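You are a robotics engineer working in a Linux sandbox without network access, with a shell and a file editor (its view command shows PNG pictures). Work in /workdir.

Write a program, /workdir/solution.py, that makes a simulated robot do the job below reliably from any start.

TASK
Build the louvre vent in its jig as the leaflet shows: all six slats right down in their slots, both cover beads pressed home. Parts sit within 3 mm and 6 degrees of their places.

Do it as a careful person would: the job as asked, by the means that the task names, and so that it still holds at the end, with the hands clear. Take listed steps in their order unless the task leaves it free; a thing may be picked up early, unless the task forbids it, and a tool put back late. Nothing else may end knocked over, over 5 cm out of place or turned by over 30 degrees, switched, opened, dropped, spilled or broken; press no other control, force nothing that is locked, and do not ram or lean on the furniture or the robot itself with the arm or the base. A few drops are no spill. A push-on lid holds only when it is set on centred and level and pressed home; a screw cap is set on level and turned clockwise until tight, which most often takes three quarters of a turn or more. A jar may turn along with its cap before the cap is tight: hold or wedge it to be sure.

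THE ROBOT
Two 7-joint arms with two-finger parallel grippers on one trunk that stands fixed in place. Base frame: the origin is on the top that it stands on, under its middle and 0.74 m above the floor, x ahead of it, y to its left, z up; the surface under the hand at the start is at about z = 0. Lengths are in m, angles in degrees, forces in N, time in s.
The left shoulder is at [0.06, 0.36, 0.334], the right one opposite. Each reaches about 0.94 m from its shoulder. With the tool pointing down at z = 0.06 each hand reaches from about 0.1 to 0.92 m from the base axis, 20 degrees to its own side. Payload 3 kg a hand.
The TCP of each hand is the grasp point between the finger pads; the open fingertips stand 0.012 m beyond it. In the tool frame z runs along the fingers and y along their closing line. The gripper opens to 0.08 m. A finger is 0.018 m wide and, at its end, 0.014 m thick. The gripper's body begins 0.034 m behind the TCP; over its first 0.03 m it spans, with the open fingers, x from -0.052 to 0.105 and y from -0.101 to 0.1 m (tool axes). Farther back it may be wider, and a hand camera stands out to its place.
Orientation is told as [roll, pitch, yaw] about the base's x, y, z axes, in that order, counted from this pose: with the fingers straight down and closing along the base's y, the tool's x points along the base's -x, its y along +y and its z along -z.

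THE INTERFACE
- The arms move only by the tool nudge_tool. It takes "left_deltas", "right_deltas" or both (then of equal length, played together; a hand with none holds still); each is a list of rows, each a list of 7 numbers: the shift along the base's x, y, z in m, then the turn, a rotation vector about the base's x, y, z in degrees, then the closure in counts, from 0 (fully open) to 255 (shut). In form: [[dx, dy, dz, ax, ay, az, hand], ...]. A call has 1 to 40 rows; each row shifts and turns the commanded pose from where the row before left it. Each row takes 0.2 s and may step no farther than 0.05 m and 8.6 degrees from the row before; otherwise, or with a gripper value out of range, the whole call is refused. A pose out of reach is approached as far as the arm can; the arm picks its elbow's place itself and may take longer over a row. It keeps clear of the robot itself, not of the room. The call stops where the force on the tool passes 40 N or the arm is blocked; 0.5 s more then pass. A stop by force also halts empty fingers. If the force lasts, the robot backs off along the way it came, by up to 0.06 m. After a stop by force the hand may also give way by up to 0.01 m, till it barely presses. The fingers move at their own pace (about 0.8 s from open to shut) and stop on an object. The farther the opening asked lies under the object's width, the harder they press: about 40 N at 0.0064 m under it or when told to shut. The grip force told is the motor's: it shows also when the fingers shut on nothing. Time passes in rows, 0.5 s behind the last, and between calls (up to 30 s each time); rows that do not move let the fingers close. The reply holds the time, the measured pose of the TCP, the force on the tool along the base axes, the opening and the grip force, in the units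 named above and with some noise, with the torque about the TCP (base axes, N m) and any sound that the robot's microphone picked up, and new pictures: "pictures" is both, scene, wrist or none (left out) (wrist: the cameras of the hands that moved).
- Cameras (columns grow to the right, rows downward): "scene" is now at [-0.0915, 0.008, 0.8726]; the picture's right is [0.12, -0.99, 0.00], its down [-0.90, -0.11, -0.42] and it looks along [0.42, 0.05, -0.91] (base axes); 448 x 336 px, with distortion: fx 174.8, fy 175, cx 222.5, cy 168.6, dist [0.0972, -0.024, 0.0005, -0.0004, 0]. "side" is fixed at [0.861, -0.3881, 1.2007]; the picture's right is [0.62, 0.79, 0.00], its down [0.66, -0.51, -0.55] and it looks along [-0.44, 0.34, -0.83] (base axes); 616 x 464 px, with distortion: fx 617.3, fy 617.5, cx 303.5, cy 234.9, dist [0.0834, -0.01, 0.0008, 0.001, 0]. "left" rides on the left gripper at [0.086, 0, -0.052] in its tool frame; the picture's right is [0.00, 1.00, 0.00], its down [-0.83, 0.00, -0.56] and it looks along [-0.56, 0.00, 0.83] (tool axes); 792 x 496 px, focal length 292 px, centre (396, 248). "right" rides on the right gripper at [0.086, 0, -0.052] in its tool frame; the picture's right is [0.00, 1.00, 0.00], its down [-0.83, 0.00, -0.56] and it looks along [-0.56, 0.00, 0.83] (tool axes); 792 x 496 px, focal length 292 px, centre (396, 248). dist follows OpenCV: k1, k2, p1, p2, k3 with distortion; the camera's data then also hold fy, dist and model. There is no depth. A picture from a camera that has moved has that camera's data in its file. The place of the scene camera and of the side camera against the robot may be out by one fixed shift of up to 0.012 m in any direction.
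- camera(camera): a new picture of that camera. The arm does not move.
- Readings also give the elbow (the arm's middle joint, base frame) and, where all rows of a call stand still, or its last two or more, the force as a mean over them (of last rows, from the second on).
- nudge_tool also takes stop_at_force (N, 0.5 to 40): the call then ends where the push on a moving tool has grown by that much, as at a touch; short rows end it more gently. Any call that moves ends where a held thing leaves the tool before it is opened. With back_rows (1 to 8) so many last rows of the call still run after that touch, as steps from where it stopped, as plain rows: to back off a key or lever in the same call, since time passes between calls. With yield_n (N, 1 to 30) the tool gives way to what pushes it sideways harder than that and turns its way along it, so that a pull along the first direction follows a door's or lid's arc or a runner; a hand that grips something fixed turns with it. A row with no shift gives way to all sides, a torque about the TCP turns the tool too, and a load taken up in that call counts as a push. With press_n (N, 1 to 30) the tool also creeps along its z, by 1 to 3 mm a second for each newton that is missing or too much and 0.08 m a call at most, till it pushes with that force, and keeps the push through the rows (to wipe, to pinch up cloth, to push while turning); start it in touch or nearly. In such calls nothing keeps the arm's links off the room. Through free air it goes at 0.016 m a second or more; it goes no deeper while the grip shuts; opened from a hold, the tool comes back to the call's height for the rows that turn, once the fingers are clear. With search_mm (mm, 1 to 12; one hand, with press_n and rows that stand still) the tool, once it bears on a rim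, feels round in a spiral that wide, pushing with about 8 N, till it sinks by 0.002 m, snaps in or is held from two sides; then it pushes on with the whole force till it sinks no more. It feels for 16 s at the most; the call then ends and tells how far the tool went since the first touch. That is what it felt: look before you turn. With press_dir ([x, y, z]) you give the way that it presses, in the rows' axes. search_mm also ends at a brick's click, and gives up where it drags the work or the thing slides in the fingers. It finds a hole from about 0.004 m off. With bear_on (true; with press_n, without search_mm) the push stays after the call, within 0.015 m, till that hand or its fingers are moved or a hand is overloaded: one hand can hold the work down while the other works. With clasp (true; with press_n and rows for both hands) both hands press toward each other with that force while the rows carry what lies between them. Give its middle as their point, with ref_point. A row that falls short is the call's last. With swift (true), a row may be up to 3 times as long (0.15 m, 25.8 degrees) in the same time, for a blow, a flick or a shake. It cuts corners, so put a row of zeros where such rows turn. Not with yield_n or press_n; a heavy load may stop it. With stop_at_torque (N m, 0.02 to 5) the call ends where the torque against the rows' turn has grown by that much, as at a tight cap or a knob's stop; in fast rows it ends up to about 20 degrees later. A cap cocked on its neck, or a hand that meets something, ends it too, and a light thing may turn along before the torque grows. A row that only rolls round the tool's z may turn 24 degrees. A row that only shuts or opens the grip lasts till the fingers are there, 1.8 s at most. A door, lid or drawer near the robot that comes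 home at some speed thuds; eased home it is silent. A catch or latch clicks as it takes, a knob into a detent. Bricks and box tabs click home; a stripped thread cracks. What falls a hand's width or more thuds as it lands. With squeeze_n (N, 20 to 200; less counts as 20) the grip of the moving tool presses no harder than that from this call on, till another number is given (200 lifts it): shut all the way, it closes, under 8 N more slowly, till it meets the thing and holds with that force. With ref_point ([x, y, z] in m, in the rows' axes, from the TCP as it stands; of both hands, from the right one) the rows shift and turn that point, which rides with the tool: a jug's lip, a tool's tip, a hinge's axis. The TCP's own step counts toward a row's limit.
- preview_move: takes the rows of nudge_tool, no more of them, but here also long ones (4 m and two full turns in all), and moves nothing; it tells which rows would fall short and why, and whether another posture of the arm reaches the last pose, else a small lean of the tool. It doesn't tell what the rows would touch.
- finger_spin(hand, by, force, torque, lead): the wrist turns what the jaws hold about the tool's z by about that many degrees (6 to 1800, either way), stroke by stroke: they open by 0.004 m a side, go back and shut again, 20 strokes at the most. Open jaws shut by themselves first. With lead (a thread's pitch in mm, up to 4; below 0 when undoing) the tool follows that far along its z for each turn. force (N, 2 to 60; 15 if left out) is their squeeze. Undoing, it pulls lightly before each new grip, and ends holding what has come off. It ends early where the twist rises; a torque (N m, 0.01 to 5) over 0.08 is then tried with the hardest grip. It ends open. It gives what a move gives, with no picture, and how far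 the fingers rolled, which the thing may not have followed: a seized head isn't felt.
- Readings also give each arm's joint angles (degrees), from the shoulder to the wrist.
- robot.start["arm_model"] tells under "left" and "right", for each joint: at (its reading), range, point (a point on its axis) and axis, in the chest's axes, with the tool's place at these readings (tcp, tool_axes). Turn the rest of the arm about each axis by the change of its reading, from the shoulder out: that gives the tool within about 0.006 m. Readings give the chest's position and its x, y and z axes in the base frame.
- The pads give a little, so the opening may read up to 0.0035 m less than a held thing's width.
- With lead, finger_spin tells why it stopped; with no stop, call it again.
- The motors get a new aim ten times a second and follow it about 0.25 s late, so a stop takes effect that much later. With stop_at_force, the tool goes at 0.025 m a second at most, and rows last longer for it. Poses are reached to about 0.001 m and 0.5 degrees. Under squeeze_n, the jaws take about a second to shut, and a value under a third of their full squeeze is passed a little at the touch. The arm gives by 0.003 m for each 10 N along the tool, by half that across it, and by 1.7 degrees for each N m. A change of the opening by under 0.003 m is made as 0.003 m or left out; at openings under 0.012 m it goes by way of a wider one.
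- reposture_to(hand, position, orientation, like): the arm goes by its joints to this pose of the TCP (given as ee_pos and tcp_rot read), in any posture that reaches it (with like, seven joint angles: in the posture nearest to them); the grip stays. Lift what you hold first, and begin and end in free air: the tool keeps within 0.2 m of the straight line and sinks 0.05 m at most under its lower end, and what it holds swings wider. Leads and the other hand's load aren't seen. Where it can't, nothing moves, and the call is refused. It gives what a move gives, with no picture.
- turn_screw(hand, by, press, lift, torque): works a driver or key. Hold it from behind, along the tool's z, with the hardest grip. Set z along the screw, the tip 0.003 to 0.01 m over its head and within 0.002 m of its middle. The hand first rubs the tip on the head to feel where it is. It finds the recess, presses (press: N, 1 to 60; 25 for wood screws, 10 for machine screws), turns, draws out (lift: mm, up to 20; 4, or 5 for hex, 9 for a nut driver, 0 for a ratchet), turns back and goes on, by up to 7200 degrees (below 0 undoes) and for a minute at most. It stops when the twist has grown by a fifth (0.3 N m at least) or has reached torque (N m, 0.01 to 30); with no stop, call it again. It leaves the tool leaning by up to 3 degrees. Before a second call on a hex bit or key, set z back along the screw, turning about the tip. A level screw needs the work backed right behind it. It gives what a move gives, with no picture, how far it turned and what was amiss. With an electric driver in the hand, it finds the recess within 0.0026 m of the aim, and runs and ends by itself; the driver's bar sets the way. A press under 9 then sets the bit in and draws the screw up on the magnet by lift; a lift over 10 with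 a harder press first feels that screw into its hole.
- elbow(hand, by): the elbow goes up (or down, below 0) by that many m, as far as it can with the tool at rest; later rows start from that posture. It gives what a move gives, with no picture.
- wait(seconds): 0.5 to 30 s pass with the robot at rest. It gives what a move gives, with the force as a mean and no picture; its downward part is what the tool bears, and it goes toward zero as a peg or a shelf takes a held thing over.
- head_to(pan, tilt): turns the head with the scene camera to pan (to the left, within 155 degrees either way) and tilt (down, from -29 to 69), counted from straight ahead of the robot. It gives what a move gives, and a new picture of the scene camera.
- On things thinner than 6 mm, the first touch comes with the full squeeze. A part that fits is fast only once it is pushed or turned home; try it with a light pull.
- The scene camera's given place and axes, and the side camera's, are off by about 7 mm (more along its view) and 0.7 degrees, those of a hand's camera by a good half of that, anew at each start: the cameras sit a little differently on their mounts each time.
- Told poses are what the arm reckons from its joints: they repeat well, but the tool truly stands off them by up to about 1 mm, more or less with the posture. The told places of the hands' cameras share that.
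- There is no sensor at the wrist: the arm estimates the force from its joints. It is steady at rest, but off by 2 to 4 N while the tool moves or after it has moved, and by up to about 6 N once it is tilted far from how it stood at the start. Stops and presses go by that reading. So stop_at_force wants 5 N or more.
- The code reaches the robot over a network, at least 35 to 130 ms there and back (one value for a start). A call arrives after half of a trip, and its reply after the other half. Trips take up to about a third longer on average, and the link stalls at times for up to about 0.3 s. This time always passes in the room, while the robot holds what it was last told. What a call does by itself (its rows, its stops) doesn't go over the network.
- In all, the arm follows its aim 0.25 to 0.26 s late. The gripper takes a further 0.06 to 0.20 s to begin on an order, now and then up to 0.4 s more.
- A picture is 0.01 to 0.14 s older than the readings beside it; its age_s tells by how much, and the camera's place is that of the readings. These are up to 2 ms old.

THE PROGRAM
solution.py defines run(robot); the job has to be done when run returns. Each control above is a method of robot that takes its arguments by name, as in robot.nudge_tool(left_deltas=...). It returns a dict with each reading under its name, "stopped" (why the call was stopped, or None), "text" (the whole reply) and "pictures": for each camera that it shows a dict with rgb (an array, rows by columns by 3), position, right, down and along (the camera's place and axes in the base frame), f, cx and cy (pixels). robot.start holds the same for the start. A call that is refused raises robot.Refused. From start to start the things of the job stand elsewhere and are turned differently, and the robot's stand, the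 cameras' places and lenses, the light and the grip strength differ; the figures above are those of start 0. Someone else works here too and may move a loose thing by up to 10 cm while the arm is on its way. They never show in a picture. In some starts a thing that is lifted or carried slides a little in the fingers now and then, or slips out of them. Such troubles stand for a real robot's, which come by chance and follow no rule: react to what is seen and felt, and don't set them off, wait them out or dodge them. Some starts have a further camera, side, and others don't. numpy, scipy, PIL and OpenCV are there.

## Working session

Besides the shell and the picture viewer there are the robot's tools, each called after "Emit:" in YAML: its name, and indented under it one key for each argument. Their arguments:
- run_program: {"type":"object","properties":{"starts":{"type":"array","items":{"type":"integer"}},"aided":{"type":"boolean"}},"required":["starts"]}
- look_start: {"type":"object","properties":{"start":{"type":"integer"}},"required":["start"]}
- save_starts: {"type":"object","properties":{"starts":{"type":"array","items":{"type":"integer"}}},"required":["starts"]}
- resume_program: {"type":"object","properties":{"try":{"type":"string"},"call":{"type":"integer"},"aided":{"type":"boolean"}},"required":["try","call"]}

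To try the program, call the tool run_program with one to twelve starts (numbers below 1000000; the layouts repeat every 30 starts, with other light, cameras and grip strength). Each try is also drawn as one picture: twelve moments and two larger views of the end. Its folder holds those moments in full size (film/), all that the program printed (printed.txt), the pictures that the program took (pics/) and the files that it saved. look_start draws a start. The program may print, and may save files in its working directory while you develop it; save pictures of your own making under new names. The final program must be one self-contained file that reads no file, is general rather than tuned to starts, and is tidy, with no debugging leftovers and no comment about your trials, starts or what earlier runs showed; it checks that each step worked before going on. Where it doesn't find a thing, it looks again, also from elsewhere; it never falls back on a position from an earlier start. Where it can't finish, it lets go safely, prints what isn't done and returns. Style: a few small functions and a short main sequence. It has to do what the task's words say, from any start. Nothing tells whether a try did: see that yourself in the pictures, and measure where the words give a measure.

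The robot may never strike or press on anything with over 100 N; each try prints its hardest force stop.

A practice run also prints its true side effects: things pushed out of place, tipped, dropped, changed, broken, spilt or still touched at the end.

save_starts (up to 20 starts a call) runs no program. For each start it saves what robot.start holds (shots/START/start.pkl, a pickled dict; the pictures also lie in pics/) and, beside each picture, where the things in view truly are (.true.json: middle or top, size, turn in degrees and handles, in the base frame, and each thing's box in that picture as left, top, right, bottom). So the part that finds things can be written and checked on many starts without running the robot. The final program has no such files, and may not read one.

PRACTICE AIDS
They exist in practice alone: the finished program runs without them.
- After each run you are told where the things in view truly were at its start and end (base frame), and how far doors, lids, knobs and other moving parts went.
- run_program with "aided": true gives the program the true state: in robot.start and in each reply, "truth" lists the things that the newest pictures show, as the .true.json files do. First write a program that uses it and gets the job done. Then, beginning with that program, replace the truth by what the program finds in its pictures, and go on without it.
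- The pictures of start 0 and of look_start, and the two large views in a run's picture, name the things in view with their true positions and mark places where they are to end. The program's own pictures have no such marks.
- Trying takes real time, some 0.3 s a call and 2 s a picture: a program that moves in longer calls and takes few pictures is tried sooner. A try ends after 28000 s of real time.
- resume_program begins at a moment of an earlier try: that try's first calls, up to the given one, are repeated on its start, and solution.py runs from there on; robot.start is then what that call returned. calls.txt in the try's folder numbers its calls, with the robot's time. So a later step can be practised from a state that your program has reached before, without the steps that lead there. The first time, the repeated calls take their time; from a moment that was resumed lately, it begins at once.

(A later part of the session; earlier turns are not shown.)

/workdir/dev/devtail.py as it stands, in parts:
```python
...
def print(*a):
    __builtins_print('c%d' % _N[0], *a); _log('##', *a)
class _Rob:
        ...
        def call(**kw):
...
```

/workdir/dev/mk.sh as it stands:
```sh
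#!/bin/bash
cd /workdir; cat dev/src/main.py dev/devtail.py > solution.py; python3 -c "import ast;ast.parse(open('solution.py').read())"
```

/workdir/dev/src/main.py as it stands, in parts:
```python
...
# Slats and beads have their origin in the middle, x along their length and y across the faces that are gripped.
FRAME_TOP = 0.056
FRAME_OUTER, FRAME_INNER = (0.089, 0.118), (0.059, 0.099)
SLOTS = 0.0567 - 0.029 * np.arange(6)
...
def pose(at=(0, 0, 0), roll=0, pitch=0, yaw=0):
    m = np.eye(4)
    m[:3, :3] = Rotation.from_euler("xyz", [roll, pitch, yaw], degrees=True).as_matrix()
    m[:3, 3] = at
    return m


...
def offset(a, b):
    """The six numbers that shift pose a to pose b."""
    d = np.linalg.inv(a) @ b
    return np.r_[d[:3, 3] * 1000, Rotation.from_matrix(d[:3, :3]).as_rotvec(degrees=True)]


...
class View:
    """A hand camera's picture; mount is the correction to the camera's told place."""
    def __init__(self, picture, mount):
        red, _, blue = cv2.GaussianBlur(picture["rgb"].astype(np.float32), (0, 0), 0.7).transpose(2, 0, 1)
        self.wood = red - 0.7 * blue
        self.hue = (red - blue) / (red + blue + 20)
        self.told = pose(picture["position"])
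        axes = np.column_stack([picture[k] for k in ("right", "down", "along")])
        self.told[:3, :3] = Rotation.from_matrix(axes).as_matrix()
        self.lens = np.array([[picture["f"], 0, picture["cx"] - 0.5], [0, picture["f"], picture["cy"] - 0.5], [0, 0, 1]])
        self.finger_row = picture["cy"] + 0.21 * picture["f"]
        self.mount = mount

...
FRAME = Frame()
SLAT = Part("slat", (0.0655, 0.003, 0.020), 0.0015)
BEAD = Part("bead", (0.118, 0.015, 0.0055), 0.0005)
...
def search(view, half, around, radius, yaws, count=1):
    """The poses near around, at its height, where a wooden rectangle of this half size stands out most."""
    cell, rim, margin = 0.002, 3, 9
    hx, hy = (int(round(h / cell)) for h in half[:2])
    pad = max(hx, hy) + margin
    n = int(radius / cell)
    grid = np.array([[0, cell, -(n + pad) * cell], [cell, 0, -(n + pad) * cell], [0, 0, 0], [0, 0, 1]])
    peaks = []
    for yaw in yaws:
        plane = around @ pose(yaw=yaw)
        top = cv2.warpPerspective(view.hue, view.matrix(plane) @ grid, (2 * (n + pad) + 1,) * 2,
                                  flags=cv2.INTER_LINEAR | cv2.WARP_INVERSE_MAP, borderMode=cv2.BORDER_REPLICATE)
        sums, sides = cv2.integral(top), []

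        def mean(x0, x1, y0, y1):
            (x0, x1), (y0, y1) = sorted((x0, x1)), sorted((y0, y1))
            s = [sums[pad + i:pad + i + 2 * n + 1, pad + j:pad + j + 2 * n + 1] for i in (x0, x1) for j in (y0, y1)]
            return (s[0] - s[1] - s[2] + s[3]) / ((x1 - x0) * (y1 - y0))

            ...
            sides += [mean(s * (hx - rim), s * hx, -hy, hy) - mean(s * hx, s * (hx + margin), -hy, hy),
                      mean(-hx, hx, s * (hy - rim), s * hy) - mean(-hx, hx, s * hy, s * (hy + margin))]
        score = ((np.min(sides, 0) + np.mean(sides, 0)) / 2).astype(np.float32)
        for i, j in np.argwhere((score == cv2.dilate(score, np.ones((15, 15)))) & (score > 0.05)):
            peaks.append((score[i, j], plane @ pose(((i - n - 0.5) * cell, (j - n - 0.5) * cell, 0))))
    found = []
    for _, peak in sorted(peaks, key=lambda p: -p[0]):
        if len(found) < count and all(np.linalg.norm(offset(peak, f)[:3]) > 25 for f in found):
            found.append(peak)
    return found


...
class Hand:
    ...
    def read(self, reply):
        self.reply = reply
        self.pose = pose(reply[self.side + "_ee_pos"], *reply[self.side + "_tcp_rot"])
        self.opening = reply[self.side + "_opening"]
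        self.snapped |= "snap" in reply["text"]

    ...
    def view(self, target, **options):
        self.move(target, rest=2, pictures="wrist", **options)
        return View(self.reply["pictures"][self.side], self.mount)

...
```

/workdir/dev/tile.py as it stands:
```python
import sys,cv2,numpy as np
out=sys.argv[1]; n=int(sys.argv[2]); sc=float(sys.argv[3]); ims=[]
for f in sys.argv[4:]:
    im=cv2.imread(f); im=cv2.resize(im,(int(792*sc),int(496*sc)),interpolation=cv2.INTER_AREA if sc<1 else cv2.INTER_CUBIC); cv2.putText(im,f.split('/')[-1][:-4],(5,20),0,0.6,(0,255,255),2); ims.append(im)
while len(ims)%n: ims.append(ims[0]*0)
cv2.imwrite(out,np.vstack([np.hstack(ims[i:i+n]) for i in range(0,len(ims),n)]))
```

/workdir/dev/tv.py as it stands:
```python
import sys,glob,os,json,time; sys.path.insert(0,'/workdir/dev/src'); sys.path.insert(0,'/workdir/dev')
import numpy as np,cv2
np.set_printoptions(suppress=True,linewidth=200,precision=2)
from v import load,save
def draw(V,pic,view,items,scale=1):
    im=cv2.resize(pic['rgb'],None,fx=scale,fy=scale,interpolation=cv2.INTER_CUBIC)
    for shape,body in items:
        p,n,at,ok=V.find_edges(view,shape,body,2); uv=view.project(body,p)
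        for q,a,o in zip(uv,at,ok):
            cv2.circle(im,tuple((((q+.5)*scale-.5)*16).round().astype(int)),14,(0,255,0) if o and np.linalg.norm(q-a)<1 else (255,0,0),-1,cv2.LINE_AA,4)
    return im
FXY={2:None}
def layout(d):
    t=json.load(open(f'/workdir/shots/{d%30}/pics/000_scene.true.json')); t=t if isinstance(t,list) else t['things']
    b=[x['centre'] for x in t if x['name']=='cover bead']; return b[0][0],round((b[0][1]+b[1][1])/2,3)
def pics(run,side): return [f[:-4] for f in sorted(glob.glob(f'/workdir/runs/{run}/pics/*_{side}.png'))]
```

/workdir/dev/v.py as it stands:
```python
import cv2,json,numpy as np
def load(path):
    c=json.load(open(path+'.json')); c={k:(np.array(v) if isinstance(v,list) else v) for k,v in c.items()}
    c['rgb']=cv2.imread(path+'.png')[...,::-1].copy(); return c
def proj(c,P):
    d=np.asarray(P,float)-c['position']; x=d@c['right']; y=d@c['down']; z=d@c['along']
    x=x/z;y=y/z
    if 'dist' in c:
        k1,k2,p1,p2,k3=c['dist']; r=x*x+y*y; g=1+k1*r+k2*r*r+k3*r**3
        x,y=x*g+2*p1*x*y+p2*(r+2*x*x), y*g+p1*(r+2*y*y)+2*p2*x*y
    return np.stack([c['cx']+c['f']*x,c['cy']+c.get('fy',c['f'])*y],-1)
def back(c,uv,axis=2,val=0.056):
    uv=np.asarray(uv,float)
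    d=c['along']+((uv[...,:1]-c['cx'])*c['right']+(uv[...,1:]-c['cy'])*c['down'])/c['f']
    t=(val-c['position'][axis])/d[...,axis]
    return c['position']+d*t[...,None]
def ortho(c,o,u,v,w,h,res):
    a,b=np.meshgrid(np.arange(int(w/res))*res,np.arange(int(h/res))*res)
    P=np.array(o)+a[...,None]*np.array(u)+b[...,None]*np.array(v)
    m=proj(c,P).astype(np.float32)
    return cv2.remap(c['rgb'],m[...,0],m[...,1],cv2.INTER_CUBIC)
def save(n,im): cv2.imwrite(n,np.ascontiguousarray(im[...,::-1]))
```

```bash
cd /workdir; head -75 runs/013_start105/log.txt | cut -c1-215
```

```text
1 l nudge t1 n1 g0  [462.4 238.7 347.1] [-0.1, 0.0, 0.0] F [0.0, 0.0, 0.0] op79.9 [  5 -23  11 140   5  63  13] 
2 l nudge t3 n6 g0  [419.5 440.7 340.1] [-0.2, 16.9, 0.0] F [-2.0, 0.8, 0.2] op79.9 [ -6 -21  -5 137  -5  81  -9] 
3 r nudge t4 n1 g0  [ 482.2 -225.4  330.6] [0.1, -0.1, 0.0] F [1.4, -0.7, -0.2] op79.9 [  3 -18  14 138   5  60  14] 
4 r nudge t6 n6 g0  [ 420.  -440.5  339.5] [0.2, 17.1, -0.1] F [1.1, -0.2, -0.9] op79.9 [ -8 -21  -3 137  -4  81  -9] 
5 r nudge t9 n14 g0 pictu [413.1   0.2 357.5] [-0.1, 19.8, 0.0] F [0.1, 0.1, 0.4] op79.9 [ 14   1  27 112  13  83  38] 
   search 5 [[311.0, 21.0], [339.0, -7.0]]
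6 r nudge t11 n5 g0 pictu [373.9  20.6 277.6] [-0.2, 20.0, -0.1] F [0.1, -0.2, 0.3] op79.9 [ 17   2  29 122  14  70  40] 
   search 6 [[310.0, 22.0]]
   fit frame [6] sup 0.95 moved [ 0.28 -1.    2.98 -0.1  -0.11 -0.06] at [310.3  21.   59. ] [-0.1 -0.1 -0.1] ERR [0.3 1.  3. ] true yaw -90.0 tilt 0 
   fit frame [6] sup 0.84 moved [-0.28  1.07  3.01  0.04  0.11 -0.09] at [310.3  20.9  59. ] [  0.    0.1 179.9] ERR [0.3 0.9 3. ] true yaw -90.0 tilt 0 
   fit frame [6] sup 0.95 moved [-0.2   0.55  0.05 -0.01 -0.01  0.  ] at [310.1  21.6  56. ] [-0.  -0.  -0.1] ERR [0.1 1.6 0. ] true yaw -90.0 tilt 0 mount [-0.14 -0.14  3.    0.15  0.13  0.03]
7 r nudge t13 n6 g0 pictu [373.2 -98.8 197.8] [-0.1, 20.1, 0.0] F [1.3, 0.8, 0.7] op79.9 [ 12  -3  24 142  15  59  26] 
   fit frame [6, 7] sup 0.98 moved [ 0.03  0.13  0.07  0.   -0.02  0.41] at [310.1  21.7  56.1] [ 0.  -0.   0.4] ERR [0.1 1.7 0.1] true yaw -90.0 tilt 0 mount [-0.18 -0.14  3.16  0.15  0.26 -0.37]
8 r nudge t15 n6 g0 pictu [364.6  54.3 197.5] [0.0, 20.3, 30.2] F [0.9, -1.2, -0.9] op79.9 [ 22  17  31 118  -1  66  23] 
   fit frame [6, 7, 8] sup 0.96 moved [ 0.22  0.14  0.07 -0.01 -0.02 -0.01] at [310.3  21.8  56.1] [-0.  -0.   0.3] ERR [0.3 1.8 0.1] true yaw -90.0 tilt 0 mount [ 0.19  0.22  3.06  0.17  0.21 -0.4 ]
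9 r nudge t18 n10 g0 pictu [309.9  84.8 177.5] [0.1, 19.8, 90.7] F [-0.1, -0.5, -0.4] op79.9 [ 28  19  37 120 -22  65 -13] 
   fit frame [6, 7, 8, 9] sup 0.97 moved [ 0.3  -0.73 -0.02  0.06 -0.07 -0.14] at [310.6  21.1  56. ] [ 0.1 -0.1  0.2] ERR [ 0.7  1.1 -0. ] true yaw -90.0 tilt 0 mount [-0.76 -0.18  3.05  0.06  0.22 -0.26]
10 r nudge t21 n14 g0 pictu [373.9 -36.8 163.6] [29.5, 17.5, 9.7] F [0.4, 1.9, 0.1] op79.9 [  5   4  32 144  48  45  -7] 
   fit frame [6, 7, 8, 9, 10] sup 0.97 moved [ 0.16 -0.23  0.46  0.09 -0.14 -0.17] at [310.8  20.9  56.5] [ 0.1 -0.1  0. ] ERR [0.8 0.9 0.5] true yaw -90.0 tilt 0 mount [-1.09 -0.48  2.51 -0.01  0.2  -0.11]
11 r nudge t23 n5 g0  [372.8 -37.2 330.2] [29.4, 17.4, 9.8] F [0.4, 1.7, -0.1] op79.9 [  1 -18  31 137  45  71   4] 
12 r nudge t26 n11 g0  [ 420.6 -439.2  339.9] [0.2, 17.4, 0.0] F [0.6, -0.3, 2.4] op79.9 [-22 -21  10 137   0  81 -13] 
13 l nudge t29 n14 g0 pictu [413.7  -0.4 357.7] [0.4, 20.3, -0.1] F [-1.9, 1.3, 0.5] op79.9 [ 16   1  25 112  12  83  38] 
   search 13 [[307.0, 21.0], [331.0, -6.0]]
14 l nudge t31 n5 g0 pictu [369.6  20.8 277.8] [-0.1, 19.8, -0.2] F [0.1, 0.2, -0.2] op79.9 [ 17  -4  25 129  16  70  34] 
   search 14 [[306.0, 22.0]]
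   fit frame [14] sup 0.95 moved [-1.82 -0.54 -1.73 -0.1   0.08  0.45] at [304.2  21.5  54.3] [-0.1  0.1  0.5] ERR [-5.8  1.4 -1.7] true yaw -90.0 tilt 0 
   fit frame [14] sup 0.84 moved [ 1.82  0.62 -1.74  0.03 -0.07  0.45] at [304.2  21.4  54.3] [   0.    -0.1 -179.6] ERR [-5.8  1.4 -1.7] true yaw -90.0 tilt 0 
   fit frame [14] sup 0.95 moved [ 0.27  0.58 -0.03 -0.01  0.01  0.  ] at [304.4  22.   56. ] [-0.   0.   0.5] ERR [-5.6  2.  -0. ] true yaw -90.0 tilt 0 mount [-0.15  0.04 -1.74 -0.12  0.13  0.03]
15 l nudge t33 n6 g0 pictu [366.5 142.5 197.8] [0.2, 20.0, 0.9] F [-1.3, 1.8, 0.0] op79.9 [ 12  -8  19 147  15  59  22] 
   fit frame [14, 15] sup 0.97 moved [ 1.2   0.52 -0.06 -0.02 -0.01 -0.45] at [305.6  22.6  55.9] [-0. -0.  0.] ERR [-4.4  2.6 -0.1] true yaw -90.0 tilt 0 mount [-0.    0.98 -1.31 -0.15  0.09  0.49]
16 l nudge t35 n6 g0 pictu [359.8  -9.  197.7] [-0.2, 19.9, -30.2] F [-2.0, 0.8, -0.3] op79.9 [ 21  10  28 126   2  64  18] 
   fit frame [14, 15, 16] sup 0.95 moved [ 3.46 -2.63 -0.12 -0.01 -0.03  0.01] at [309.1  19.9  55.9] [-0. -0.  0.] ERR [-0.9 -0.1 -0.1] true yaw -90.0 tilt 0 mount [-2.89  4.37 -0.61 -0.15  0.13  0.52]
17 l nudge t38 n10 g0 pictu [309.5 -43.1 177.7] [-0.1, 20.2, -90.1] F [-3.2, 1.4, 0.6] op79.9 [ 27  12  35 128 -18  62 -16] 
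   fit frame [14, 15, 16, 17] sup 0.96 moved [ 0.38 -0.04 -0.05 -0.03 -0.02  0.  ] at [309.5  19.9  56. ] [-0. -0.  0.] ERR [-0.5 -0.1 -0. ] true yaw -90.0 tilt 0 mount [-2.85  4.85 -0.65 -0.14  0.13  0.52]
18 l nudge t42 n14 g0 pictu [373.  -37.7 163.7] [29.5, 17.4, 9.8] F [-3.1, 2.0, 1.3] op79.9 [ 34  27  19 107  -7  82  63] 
   fit frame [14, 15, 16, 17, 18] sup 0.96 moved [-0.07 -0.13  0.12 -0.    0.03 -0.06] at [309.4  19.8  56.1] [-0.  0. -0.] ERR [-0.6 -0.2  0.1] true yaw -90.0 tilt 0 mount [-2.93  5.23 -0.65 -0.06  0.1   0.58]
19 l nudge t44 n10 g0 pictu [373.5 269.6 182.4] [0.1, 20.2, 0.0] F [-1.1, 1.2, -0.3] op79.9 [ 11 -12   3 155   6  58  10] 
   search 19 [[311.0, 217.0], [311.0, 313.0], [205.0, 370.0], [359.0, 380.0]]
20 l nudge t46 n4 g0 pictu [373.7 216.9 133. ] [-0.3, 19.8, -0.2] F [-0.8, 0.5, -0.1] op79.9 [ 15  -2   7 154  10  48  13] 
   search 20 [[310.0, 214.0]]
   fit slat [20] sup 1.00 moved [ 0.36  1.13  0.33 -0.01  0.    0.01] at [309.9 214.9  43.5] [-0.  0. -0.] ERR [-0.1 -0.1  0.5] true yaw -90.0 tilt 0 
21 l nudge t47 n4 g172  [309.8 214.8 106.3] [0.0, 17.0, 0.0] F [-1.7, 0.6, 0.2] op25.5 [ 18  -7  10 166  15  37  15] 
22 l nudge t50 n10 g172 stop_ [309.9 215.   66.5] [0.0, 17.0, 0.0] F [-0.5, 0.6, 1.2] op25.5 [ 18   2  10 165  16  29  13] 
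23 l nudge t51 n1 g255  [309.9 215.   66.5] [0.0, 17.0, 0.0] F [-0.6, 0.8, 1.1] op5.1 [ 18   2  10 165  16  29  13] 
24 l nudge t53 n7 g255  [309.1 215.  126.6] [0.0, 17.1, 0.0] F [-1.8, 0.0, 0.4] op5.1 [ 18 -12  10 166  15  42  15] 
25 l nudge t55 n7 g255 pictu [323.9  47.7 110.3] [32.2, 14.5, 8.6] F [-2.3, 2.2, 2.0] op5.1 [ 30  20  22 129 -12  68  65] 
   fit frame [25] sup 0.99 moved [0.46 0.08 0.02 0.   0.   0.04] at [309.9  19.8  56.1] [ 0.  0. -0.] ERR [-0.1 -0.2  0.1] true yaw -90.0 tilt 0 
   fit slat [25] sup 0.78 moved [0.33 0.12 0.14 0.   0.02 0.01] at [324.3  59.6  90.8] [31.1  0.  -0.3] ERR [ 0.3 -0.4  0.8] true yaw -90.0 tilt 30 
26 l nudge t56 n2 g255  [309.5  47.5  98.9] [32.2, 14.5, 9.1] F [-1.9, 2.1, 0.0] op5.1 [ 30  20  22 131 -12  66  67] 
27 l nudge t60 n17 g255 stop_ [309.3  59.3  87.1] [32.1, 14.5, 9.0] F [-3.2, 0.3, -0.1] op5.1 [ 30  20  22 132 -12  64  66] 
28 l nudge t62 n1 g190  [309.3  59.3  87.1] [32.1, 14.5, 9.0] F [-3.2, 1.8, 1.2] op20.1 [ 30  20  22 132 -12  64  66] 
29 l nudge t63 n2 g190  [309.3  59.3  87.1] [32.1, 14.5, 9.0] F [-3.2, 1.7, 1.1] op20.1 [ 30  20  22 132 -12  64  66] 
30 l nudge t64 n1 g255  [309.3  59.3  87.1] [32.1, 14.5, 9.0] F [-3.2, 1.8, 1.1] op0.0 [ 30  20  22 132 -12  64  66] 
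31 l nudge t65 n4 g255  [309.5  59.7 116.7] [32.1, 14.5, 9.0] F [-2.5, 2.7, 0.5] op0.0 [ 29  16  22 133 -10  68  65] 
32 l nudge t67 n6 g255 pictu [373.5  76.3 157.9] [0.3, 19.8, 0.0] F [-2.2, 1.7, -0.5] op0.0 [ 17   4  21 140  13  52  29] 
   fit frame [32] sup 0.97 moved [-0.32  0.55  0.08  0.    0.   -0.01] at [309.6  20.4  56.2] [ 0.  0. -0.] ERR [-0.5  0.4  0.2] true yaw -90.0 tilt 0 
   fit slat [32] sup 0.02 moved [ 0.    0.    0.48 -0.   -0.05  0.  ] at [309.6  93.6  39.8] [45.  -0.  -0.1] ERR [-0.4  7.6 -7.2] true yaw -90.0 tilt 44 
## fit_slat: the slat is not down in its slot
33 l nudge t68 n2 g255  [372.8  76.6 177.9] [0.3, 19.8, 0.0] F [-1.3, 1.2, -0.7] op0.0 [ 17   2  21 140  14  55  29] 
34 l nudge t70 n7 g255 pictu [373.3 270.4 182.9] [-0.1, 20.2, -0.1] F [-1.3, 1.5, -0.4] op0.0 [  5 -13   9 155   8  58   8] 
   search 34 [[311.0, 313.0], [311.0, 265.0], [205.0, 371.0], [411.0, 227.0]]
35 l nudge t72 n6 g255 pictu [472.6 219.7 132.9] [-0.2, 19.8, -5.7] F [-1.2, 1.0, 0.8] op0.0 [  7  11  10 136   3  53  10] 
   search 35 []
36 l nudge t74 n5 g255 pictu [374.7 265.7 133. ] [0.1, 20.2, -0.2] F [-1.1, -0.1, -1.3] op0.0 [  6  -4   9 156   8  48   9] 
   search 36 [[310.0, 264.0]]
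   fit slat [36] sup 1.00 moved [ 0.34  0.72  0.18 -0.    0.   -0.04] at [310.  265.1  43.4] [-0.  -0.  -0.1] ERR [-0.   0.1  0.4] true yaw -90.0 tilt 0 
37 l nudge t75 n4 g172  [309.7 265.  106.5] [0.0, 16.8, -0.2] F [-2.6, 1.1, -1.3] op25.8 [  9 -10  12 169  12  37   8] 
38 l nudge t78 n11 g172 stop_ [309.7 265.   66.6] [-0.1, 17.2, 0.1] F [-1.3, 1.9, -0.2] op25.8 [  8   0  12 168  12  28   8] 
39 l nudge t79 n1 g255  [309.7 265.   66.7] [-0.1, 17.2, 0.1] F [-1.2, 2.0, -0.1] op5.1 [  8   0  12 168  12  28   8] 
40 l nudge t81 n6 g255  [308.5 265.4 126.8] [-0.1, 17.2, 0.1] F [-0.1, 0.8, -0.5] op5.1 [  9 -15  11 169  13  43   9] 
41 l nudge t83 n8 g255 pictu [324.   48.1 110.2] [32.2, 14.5, 8.9] F [-3.6, 1.6, 1.4] op5.1 [ 24  20  28 129 -14  69  67] 
   fit frame [41] sup 0.96 moved [-0.1   0.19  0.07  0.    0.    0.04] at [309.4  20.6  56.3] [0. 0. 0.] ERR [-0.6  0.6  0.3] true yaw -90.0 tilt 0 
   fit slat [41] sup 0.66 moved [ 0.41  0.43  0.07 -0.    0.01  0.05] at [324.4  60.3  90.8] [31.1 -0.  -0. ] ERR [-0.6  0.3  0.8] true yaw -90.0 tilt 30 
42 l nudge t84 n2 g255  [309.2  48.   99.5] [32.2, 14.5, 8.9] F [-1.8, 1.9, 0.8] op5.1 [ 25  21  28 131 -14  67  68] 
43 l nudge t85 n1 g255  [309.2  48.1  98.2] [32.1, 14.5, 8.9] F [-2.3, 1.4, 0.3] op5.1 [ 25  21  28 131 -14  67  68] 
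```

```bash
cd /workdir; ls runs; ls -la --time-style=full-iso runs/013_start105/ runs/013_start105/pics | cut -c30- | sed -n '1,24p;$p'; python3 dev/tile.py dev/t.png 2 1 runs/013_start105/pics/{025,032,041,020}_left.png
```

```text
002_start1
004_start0
005_start0
006_start0
007_start1
008_start1
009_start13
009_start14
009_start2
009_start28
009_start3
009_start7
010_start100
010_start101
010_start102
010_start103
010_start104
010_start105
010_start106
010_start107
010_start108
010_start109
010_start110
010_start111
011_start105
013_start105


4096 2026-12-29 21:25:46.830830311 +0000 .
4096 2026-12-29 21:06:01.366780311 +0000 ..
7425 1970-01-01 00:00:00.000000000 +0000 calls.txt
4096 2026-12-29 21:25:46.770830309 +0000 film
7675 1970-01-01 00:00:00.000000000 +0000 film.png
2047 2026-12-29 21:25:16.763777489 +0000 fits.pkl
6574 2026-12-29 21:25:16.758829043 +0000 log.txt
4096 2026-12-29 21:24:30.698250211 +0000 pics
 932 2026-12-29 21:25:16.763777489 +0000 printed.txt
4399 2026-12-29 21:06:01.376026752 +0000 solution.py



96 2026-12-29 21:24:30.698250211 +0000 .
96 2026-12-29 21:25:46.830830311 +0000 ..
96 1970-01-01 00:00:00.000000000 +0000 000_left.json
77 1970-01-01 00:00:00.000000000 +0000 000_left.png
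95 1970-01-01 00:00:00.000000000 +0000 000_right.json
60 1970-01-01 00:00:00.000000000 +0000 000_right.png
77 1970-01-01 00:00:00.000000000 +0000 000_scene.json
24 1970-01-01 00:00:00.000000000 +0000 000_scene.png
72 1970-01-01 00:00:00.000000000 +0000 000_side.json
43 1970-01-01 00:00:00.000000000 +0000 364_left.png[ WARN:0@0.013] global loadsave.cpp:275 findDecoder imread_('runs/013_start105/pics/025_left.png'): can't open/read file: check file path/integrity
Traceback (most recent call last):
  File "/workdir/dev/tile.py", line 4, in <module>
    im=cv2.imread(f); im=cv2.resize(im,(int(792*sc),int(496*sc)),interpolation=cv2.INTER_AREA if sc<1 else cv2.INTER_CUBIC); cv2.putText(im,f.split('/')[-1][:-4],(5,20),0,0.6,(0,255,255),2); ims.append(im)
                         ~~~~~~~~~~^^^^^^^^^^^^^^^^^^^^^^^^^^^^^^^^^^^^^^^^^^^^^^^^^^^^^^^^^^^^^^^^^^^^^^^^^^^^^^^^^^^^^^^^
cv2.error: OpenCV(4.12.0) /io/opencv/modules/imgproc/src/resize.cpp:4208: error: (-215:Assertion failed) !ssize.empty() in function 'resize'
```

View /workdir/dev/t.png

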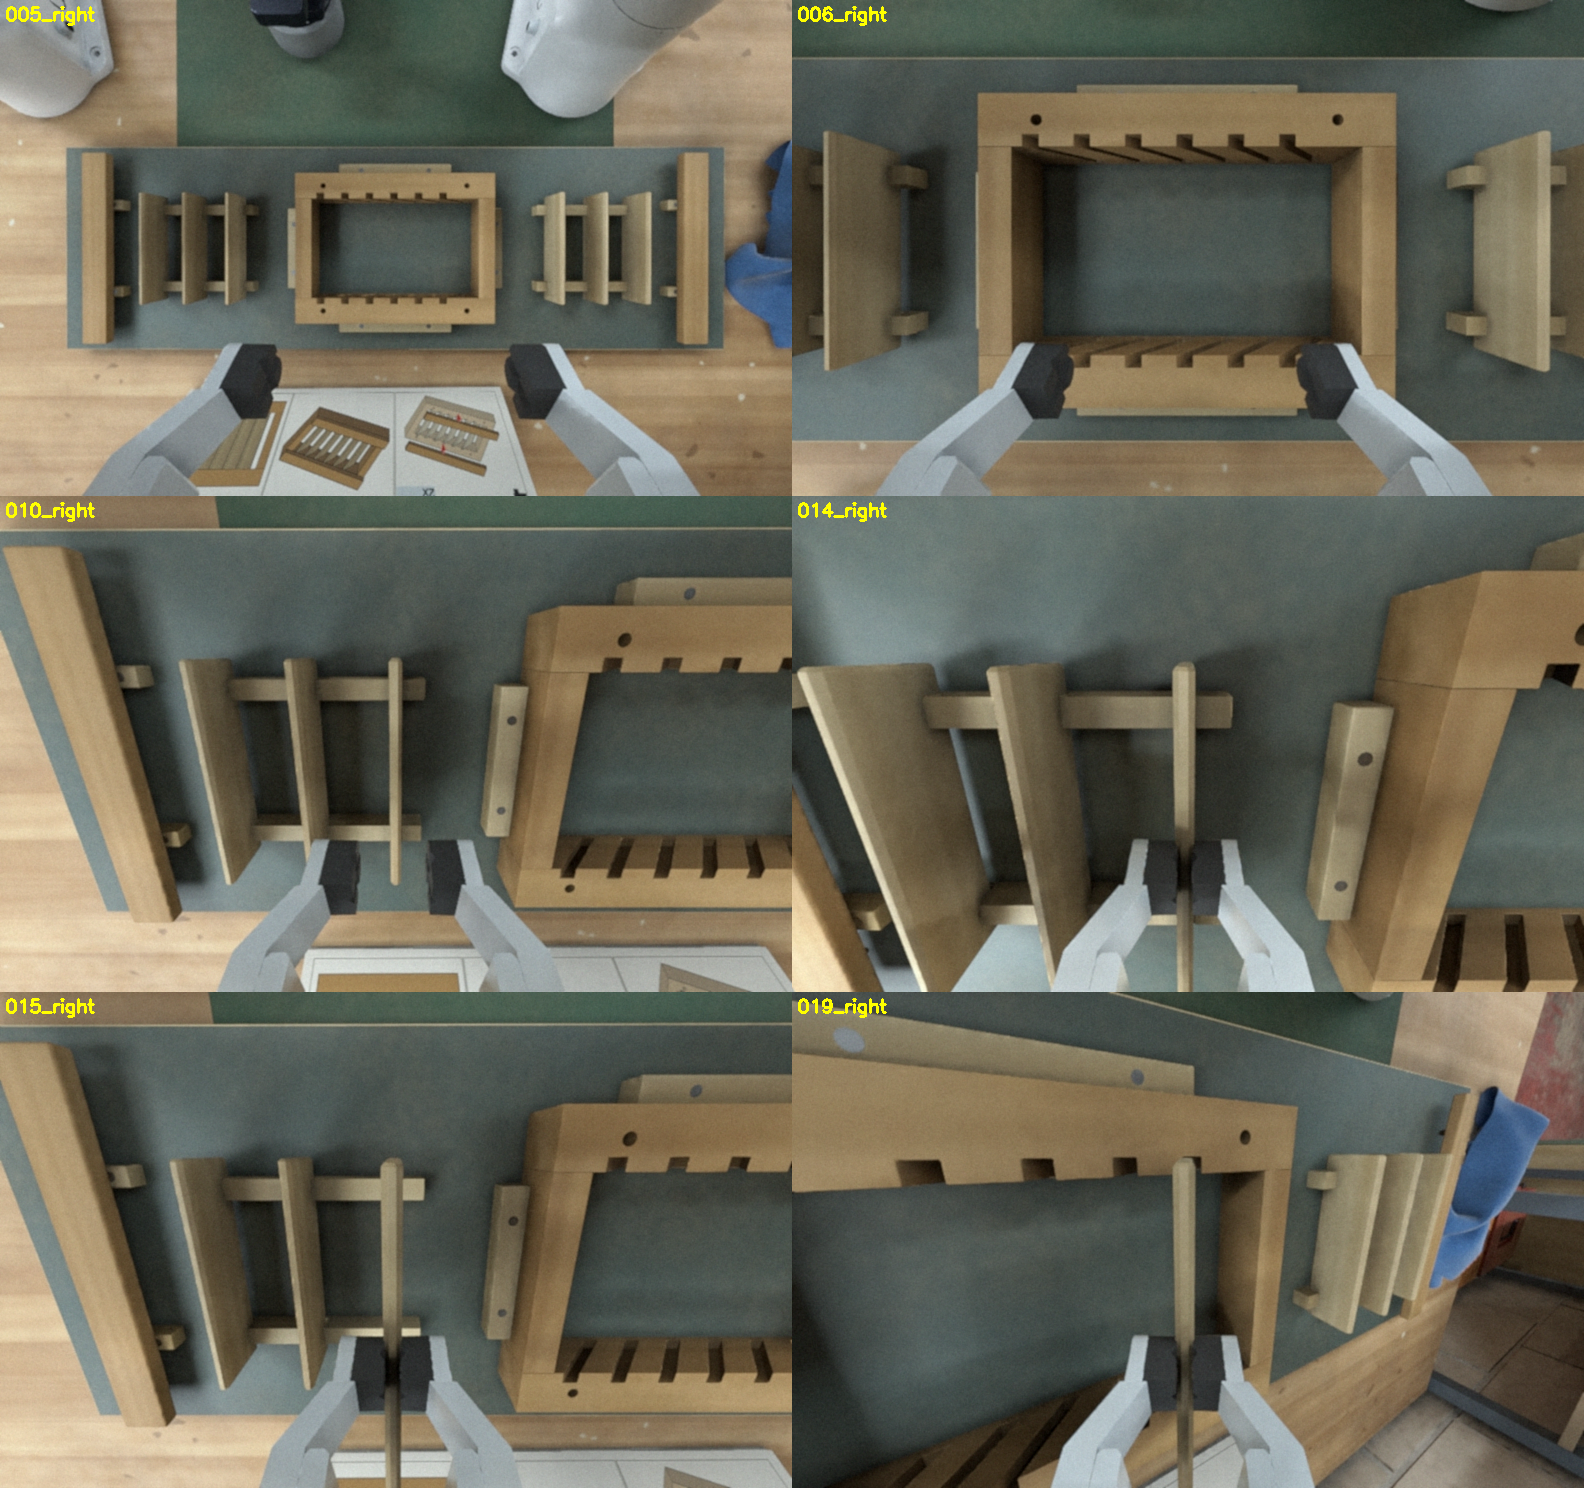

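```bash
cd /workdir; cat >> dev/tv.py <<'EOF'
def callpics(run):
    """call number -> picture path, from the dev log"""
    calls=[int(l.split()[0]) for l in open(f'/workdir/runs/{run}/log.txt') if l[0].isdigit() and 'pictu' in l]
    fs=[f[:-4] for f in sorted(glob.glob(f'/workdir/runs/{run}/pics/*.png')) if not os.path.basename(f).startswith('000')]
    if len(calls)!=len(fs): print('picture count differs',len(calls),len(fs))
    return dict(zip(calls,fs))
EOF
cat > dev/show.py <<'EOF'
"""show.py RUN ncols scale call... : pictures with the fits made on them"""
from tv import *
import pickle,main as V
run=sys.argv[1]; n=int(sys.argv[2]); sc=float(sys.argv[3]); cp=callpics(run); F=pickle.load(open(f'/workdir/runs/{run}/fits.pkl','rb')); ims=[]
for c in map(int,sys.argv[4:]):
    pic=load(cp[c]); fs=[f for f in F if c in f['calls']]
    best={}
    for f in fs:
        if f['name'] not in best or f['sup']>=best[f['name']]['sup']-(1 if f['name']=='frame' else 0): best[f['name']]=f
    m=fs[-1]['mount'] if fs else np.zeros(6)
    im=draw(V,pic,V.View(pic,m),[(getattr(V,k.upper()),f['pose']) for k,f in best.items()])
    im=cv2.resize(im,None,fx=sc,fy=sc,interpolation=cv2.INTER_AREA if sc<1 else cv2.INTER_CUBIC); cv2.putText(im,str(c),(5,20),0,0.6,(255,255,0),2); ims.append(im)
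while len(ims)%n: ims.append(ims[0]*0)
save('/workdir/dev/t.png',np.vstack([np.hstack(ims[i:i+n]) for i in range(0,len(ims),n)]))
EOF
cd dev; python3 show.py 013_start105 2 1 25 32 41 20; sed -n 75,100p ../runs/013_start105/log.txt | cut -c1-215
```

```text
43 l nudge t85 n1 g255  [309.2  48.1  98.2] [32.1, 14.5, 8.9] F [-2.3, 1.4, 0.3] op5.1 [ 25  21  28 131 -14  67  68] 
44 l nudge t89 n16 g255 stop_ [309.5  56.7  89.9] [32.2, 14.6, 9.0] F [-2.1, 0.9, 1.4] op5.1 [ 24  21  27 132 -14  65  68] stopped in row 16 (left hand): TOUCH
45 l nudge t90 n1 g190  [309.5  56.7  89.8] [32.2, 14.6, 9.0] F [-2.2, 1.2, 0.8] op20.1 [ 24  21  27 132 -14  65  68] 
46 l nudge t91 n2 g190  [309.5  56.6  89.9] [32.2, 14.6, 9.0] F [-2.3, 1.2, 0.8] op20.1 [ 24  21  27 132 -14  65  68] 
47 l nudge t92 n1 g255  [309.5  56.7  89.9] [32.2, 14.6, 9.0] F [-2.2, 1.5, 1.0] op5.1 [ 24  21  27 132 -14  65  68] 
48 l nudge t94 n6 g255  [308.5  41.3 104.8] [32.2, 14.6, 9.0] F [-2.1, 1.3, -0.7] op5.1 [ 25  21  28 130 -13  68  68] 
49 l nudge t95 n3 g255 pictu [323.1  48.  110.9] [32.2, 14.6, 9.0] F [-2.9, 3.3, 1.3] op5.1 [ 24  20  27 129 -14  69  67] 
   fit frame [49] sup 0.98 moved [-0.15 -0.19  0.23  0.    0.    0.01] at [309.3  20.4  56.5] [0. 0. 0.] ERR [-0.7  0.4  0.5] true yaw -90.0 tilt 0 
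   fit slat [49] sup 0.41 moved [-0.08  0.59 -0.    0.01 -0.    0.03] at [323.   60.4  91.5] [31.1  0.1  0.1] ERR [-1.   0.4  0.5] true yaw -90.0 tilt 31 
50 l nudge t96 n2 g255  [309.3  48.6  98.4] [32.1, 14.5, 8.9] F [-1.8, 0.5, 0.7] op5.1 [ 25  21  28 131 -14  67  68] 
51 l nudge t97 n1 g255  [309.3  47.5  99.5] [32.2, 14.6, 9.0] F [-2.2, 1.5, 0.4] op5.1 [ 25  21  28 130 -14  67  68] 
52 l nudge t98 n1 g255  [309.4  47.6  98.2] [32.2, 14.6, 9.0] F [-0.8, 2.2, 0.4] op5.1 [ 25  21  28 130 -14  67  68] 
53 l nudge t102 n16 g255 stop_ [309.4  56.7  89.7] [32.2, 14.6, 9.0] F [-1.1, -0.1, 2.1] op5.1 [ 25  21  27 132 -14  65  68] stopped in row 16 (left hand): TOUCH
54 l nudge t103 n1 g190  [309.4  56.6  89.7] [32.2, 14.6, 9.0] F [-1.3, 0.1, 1.8] op20.1 [ 25  21  27 132 -14  65  68] 
55 l nudge t104 n2 g190  [309.4  56.6  89.7] [32.2, 14.6, 9.0] F [-1.4, 0.1, 1.8] op20.1 [ 25  21  27 132 -14  65  68] 
56 l nudge t105 n1 g255  [309.4  56.7  89.8] [32.2, 14.6, 9.0] F [-1.4, 0.6, 2.0] op5.1 [ 25  21  27 132 -14  65  68] 
57 l nudge t107 n6 g255  [309.8  40.8 105.8] [32.1, 14.6, 8.9] F [-2.2, 1.2, 0.7] op5.1 [ 26  21  28 129 -13  68  68] 
58 l nudge t108 n3 g255 pictu [323.3  47.7 110.3] [32.2, 14.6, 9.0] F [-3.0, 1.7, 0.7] op5.1 [ 25  20  27 129 -14  69  67] 
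   fit frame [58] sup 0.98 moved [-0.03  0.    0.03  0.    0.   -0.  ] at [309.3  20.4  56.6] [0. 0. 0.] ERR [-0.7  0.4  0.6] true yaw -90.0 tilt 0 
   fit slat [58] sup 0.67 moved [-0.39  0.86  0.12 -0.12  0.02  0.42] at [322.9  60.2  91.1] [30.9 -0.1  0.4] ERR [-1.1  0.2  1.1] true yaw -90.0 tilt 31 
59 l nudge t109 n2 g255  [310.4  47.9  98.5] [32.1, 14.6, 8.5] F [-2.8, 1.4, 0.4] op5.1 [ 25  21  27 130 -14  67  68] 
60 l nudge t112 n16 g255 stop_ [310.2  54.4  92.4] [32.2, 14.6, 8.5] F [-2.6, 1.6, 1.4] op5.1 [ 25  21  27 131 -14  66  68] stopped in row 12 (left hand): TOUCH
61 l nudge t113 n1 g190  [310.2  54.3  92.4] [32.2, 14.6, 8.5] F [-2.6, 1.5, 1.7] op20.1 [ 25  21  27 131 -14  66  68] 
62 l nudge t114 n2 g190  [310.2  54.3  92.4] [32.2, 14.6, 8.5] F [-2.6, 1.5, 1.6] op20.1 [ 25  21  27 131 -14  66  68] 
63 l nudge t115 n1 g255  [310.2  54.3  92.4] [32.2, 14.6, 8.6] F [-2.5, 1.8, 2.0] op4.8 [ 25  21  27 131 -14  66  68] 
64 l nudge t117 n5 g255  [309.6  40.9 104.9] [32.2, 14.6, 8.5] F [-1.6, 1.2, 0.6] op4.8 [ 26  21  28 129 -13  68  68] 
```

View /workdir/dev/t.png

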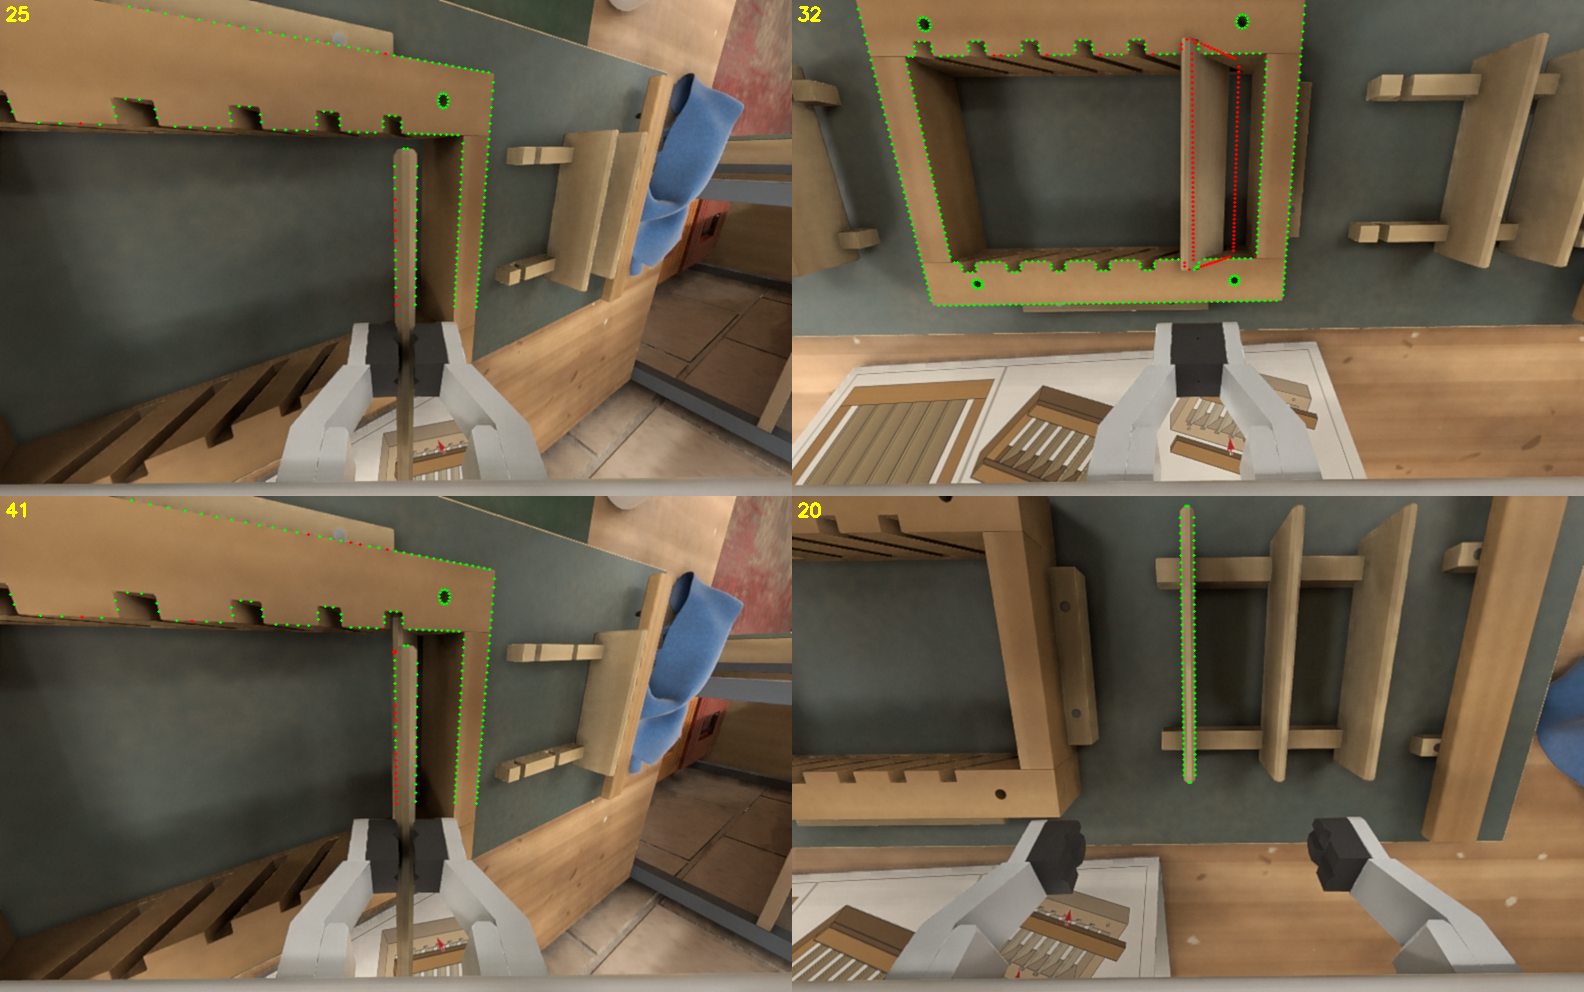

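```bash
cd /workdir/dev; python3 - <<'EOF'
s=open('src/main.py').read()
s=s.replace("        self.hue = (red - blue) / (red + blue + 20)\n","")
s=s.replace("cv2.warpPerspective(view.hue,","cv2.warpPerspective(np.log(np.maximum(view.wood, 0) + LG),")
s=s.replace("FRAME_TOP = 0.056","LG=25\nFRAME_TOP = 0.056")
open('src/main.py','w').write(s)
open('src/main_s.py','w').write(s.replace("found.append(peak)","found.append(peak); SC.append(round(float(_),2))")+"\nSC=[]\n")
EOF
cat > t2.py <<'EOF'
from tv import *
import main_s as V
V.LG=float(sys.argv[1])
def S(view,half,around,rad,yaws,n,true):
    V.SC.clear(); r=V.search(view,half,around,rad,yaws,n)
    return ' '.join('%s:%s'%(sc,V.offset(true,p)[[0,1]].round().astype(int).tolist()) for sc,p in zip(V.SC,r))
for s in (2,3,7,13,14,28):
    fx,fy=layout(s); true=V.pose((fx,fy,.056))
    for side,sg,i in (('right',-1,5),('left',1,5)):
        P=[load(p) for p in pics(f'009_start{s}',side)[1:7]]; W=[V.View(p,np.zeros(6)) for p in P]
        print(s,side[0],'F',S(W[0],V.FRAME.half,V.pose((.35,0,.056)),0.3,range(-90,90,3),2,true),'| B',S(W[0],V.BEAD.half,V.pose((fx,fy+sg*.33,.042)),0.18,range(-90,90,2),2,true),'| S',S(W[4],V.SLAT.half,V.pose((fx,fy+sg*.25,.061)),0.12,range(-9,10,3),5,true))
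cp=callpics('013_start105'); true=V.pose((.31,.02,.056))
for c in (19,34): print(S(V.View(load(cp[c]),np.zeros(6)),V.SLAT.half,V.pose((.31,.27,.061)),0.12,range(-9,10,3),5,true))
EOF
python3 t2.py 25; python3 t2.py 80
```

```text
2 r F 0.67:[-3, 1] 0.21:[21, 26] | B 0.26:[-5, -367] 0.26:[-55, -297] | S 0.5:[-3, -195] 0.37:[-3, -293] 0.3:[-1, -243] 0.25:[87, -191] 0.23:[-47, -349]
2 l F 0.62:[-3, 1] 0.24:[1, 125] | B 0.33:[0, 365] 0.31:[-124, 431] | S 0.47:[-3, 193] 0.43:[-1, 291] 0.3:[-1, 241] 0.29:[-37, 346] 0.27:[82, 234]
3 r F 0.54:[3, -1] 0.17:[33, 31] | B 0.28:[5, -371] 0.21:[57, -247] | S 0.48:[3, -197] 0.35:[5, -301] 0.32:[3, -247] 0.23:[47, -202] 0.22:[38, -294]
3 l F 0.55:[-1, -5] 0.24:[1, 121] | B 0.22:[60, 339] 0.22:[-4, 359] | S 0.58:[-1, 191] 0.43:[-1, 289] 0.28:[1, 239] 0.25:[-46, 345] 0.2:[45, 188]
7 r F 0.66:[1, -1] 0.2:[31, 29] | B 0.28:[55, -249] 0.25:[1, -369] | S 0.6:[3, -197] 0.38:[3, -297] 0.25:[-43, -351] 0.24:[30, -291] 0.24:[3, -247]
7 l F 0.39:[-1, 1] 0.21:[-1, 149] | B 0.4:[1, 387] 0.25:[49, 261] | S 0.52:[3, 197] 0.46:[-5, 251] 0.39:[5, 307] 0.27:[-61, 245] 0.25:[-62, 190]
13 r F 0.61:[-1, 1] 0.2:[29, 33] | B 0.37:[-1, -371] 0.25:[55, -249] | S 0.63:[1, -193] 0.4:[1, -297] 0.26:[-46, -353] 0.25:[-1, -243] 0.24:[34, -290]
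13 l F 0.61:[-1, -5] 0.31:[1, 118] | B 0.24:[51, 239] 0.23:[-190, 353] | S 0.39:[-3, 191] 0.37:[-2, 283] 0.28:[-34, 341] 0.27:[83, 234] 0.26:[-32, 373]
14 r F 0.55:[1, -3] 0.17:[33, 31] | B 0.36:[5, -385] 0.24:[56, -255] | S 0.57:[5, -195] 0.36:[-1, -247] 0.31:[7, -303] 0.26:[-57, -193] 0.26:[-59, -244]
14 l F 0.52:[7, -3] 0.22:[27, 119] | B 0.4:[1, 379] 0.24:[74, 360] | S 0.6:[9, 193] 0.44:[13, 301] 0.35:[5, 243] 0.25:[56, 293] 0.23:[-54, 186]
28 r F 0.59:[1, 1] 0.19:[27, 33] | B 0.34:[3, -371] 0.22:[59, -247] | S 0.53:[1, -193] 0.36:[3, -297] 0.29:[-1, -243] 0.24:[-48, -355] 0.24:[-55, -201]
28 l F 0.57:[3, 3] 0.2:[3, 189] | B 0.38:[5, 377] 0.24:[72, 356] | S 0.59:[1, 197] 0.47:[5, 301] 0.25:[1, 249] 0.23:[37, 195] 0.23:[-42, 358]
0.55:[-5, 197] 0.54:[-5, 247] 0.54:[-5, 295] 0.34:[35, 363] 0.3:[-55, 357]
0.53:[-5, 295] 0.5:[-5, 247] 0.3:[-55, 357] 0.28:[43, 252] 0.27:[-111, 351]
2 r F 0.43:[-3, 1] 0.13:[25, 31] | B 0.17:[-5, -367] 0.16:[-56, -295] | S 0.31:[-3, -195] 0.23:[-3, -293] 0.18:[-1, -243] 0.16:[87, -191] 0.16:[-47, -349]
2 l F 0.37:[-3, -1] 0.14:[21, -23] | B 0.21:[0, 365] 0.18:[-124, 431] | S 0.27:[-3, 193] 0.26:[-1, 291] 0.19:[-45, 347] 0.18:[-1, 241] 0.16:[82, 234]
3 r F 0.32:[3, -1] 0.1:[33, 31] | B 0.18:[5, -371] 0.11:[60, -249] | S 0.28:[3, -197] 0.21:[5, -301] 0.18:[3, -247] 0.14:[-40, -356] 0.13:[38, -294]
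3 l F 0.31:[-1, -5] 0.13:[3, 121] | B 0.13:[-4, 359] 0.11:[49, 241] | S 0.33:[-1, 191] 0.25:[-1, 289] 0.16:[1, 239] 0.15:[-46, 345] 0.12:[45, 188]
7 r F 0.37:[1, -1] 0.11:[31, 29] | B 0.14:[55, -249] 0.14:[1, -369] | S 0.33:[3, -197] 0.22:[3, -297] 0.15:[-43, -351] 0.14:[30, -291] 0.13:[-15, -351]
7 l F 0.26:[-1, 1] 0.14:[-1, 151] | B 0.28:[1, 387] 0.15:[49, 261] | S 0.34:[3, 197] 0.29:[-5, 251] 0.26:[5, 307] 0.17:[-61, 245] 0.16:[-62, 190]
13 r F 0.36:[-1, 1] 0.12:[27, 33] | B 0.23:[-1, -371] 0.13:[53, -249] | S 0.37:[1, -193] 0.24:[1, -297] 0.17:[-46, -353] 0.14:[34, -290] 0.14:[-1, -243]
13 l F 0.33:[-1, -5] 0.16:[1, 118] | B 0.12:[51, 239] 0.11:[-190, 353] | S 0.2:[-3, 191] 0.19:[-3, 287] 0.15:[-34, 341] 0.14:[83, 234] 0.14:[-32, 373]
14 r F 0.33:[1, -3] 0.1:[33, 31] | B 0.22:[5, -385] 0.13:[59, -259] | S 0.33:[5, -195] 0.19:[5, -303] 0.19:[-1, -247] 0.16:[49, -298] 0.15:[-45, -363]
14 l F 0.3:[5, -3] 0.11:[27, 119] | B 0.24:[1, 379] 0.12:[74, 360] | S 0.34:[9, 193] 0.26:[13, 301] 0.19:[5, 243] 0.15:[56, 293] 0.13:[-54, 186]
28 r F 0.35:[1, 1] 0.11:[27, 33] | B 0.21:[3, -371] 0.12:[57, -249] | S 0.31:[1, -193] 0.22:[3, -297] 0.16:[-1, -243] 0.15:[-48, -355] 0.14:[40, -291]
28 l F 0.34:[3, 3] 0.11:[14, 186] | B 0.22:[5, 377] 0.13:[58, 257] | S 0.34:[1, 197] 0.28:[5, 301] 0.14:[1, 249] 0.13:[-42, 358] 0.13:[37, 195]
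0.32:[-5, 295] 0.32:[-5, 247] 0.32:[-5, 197] 0.21:[35, 363] 0.19:[-55, 357]
0.31:[-5, 295] 0.29:[-5, 247] 0.19:[-55, 357] 0.16:[-111, 351] 0.16:[43, 252]
```

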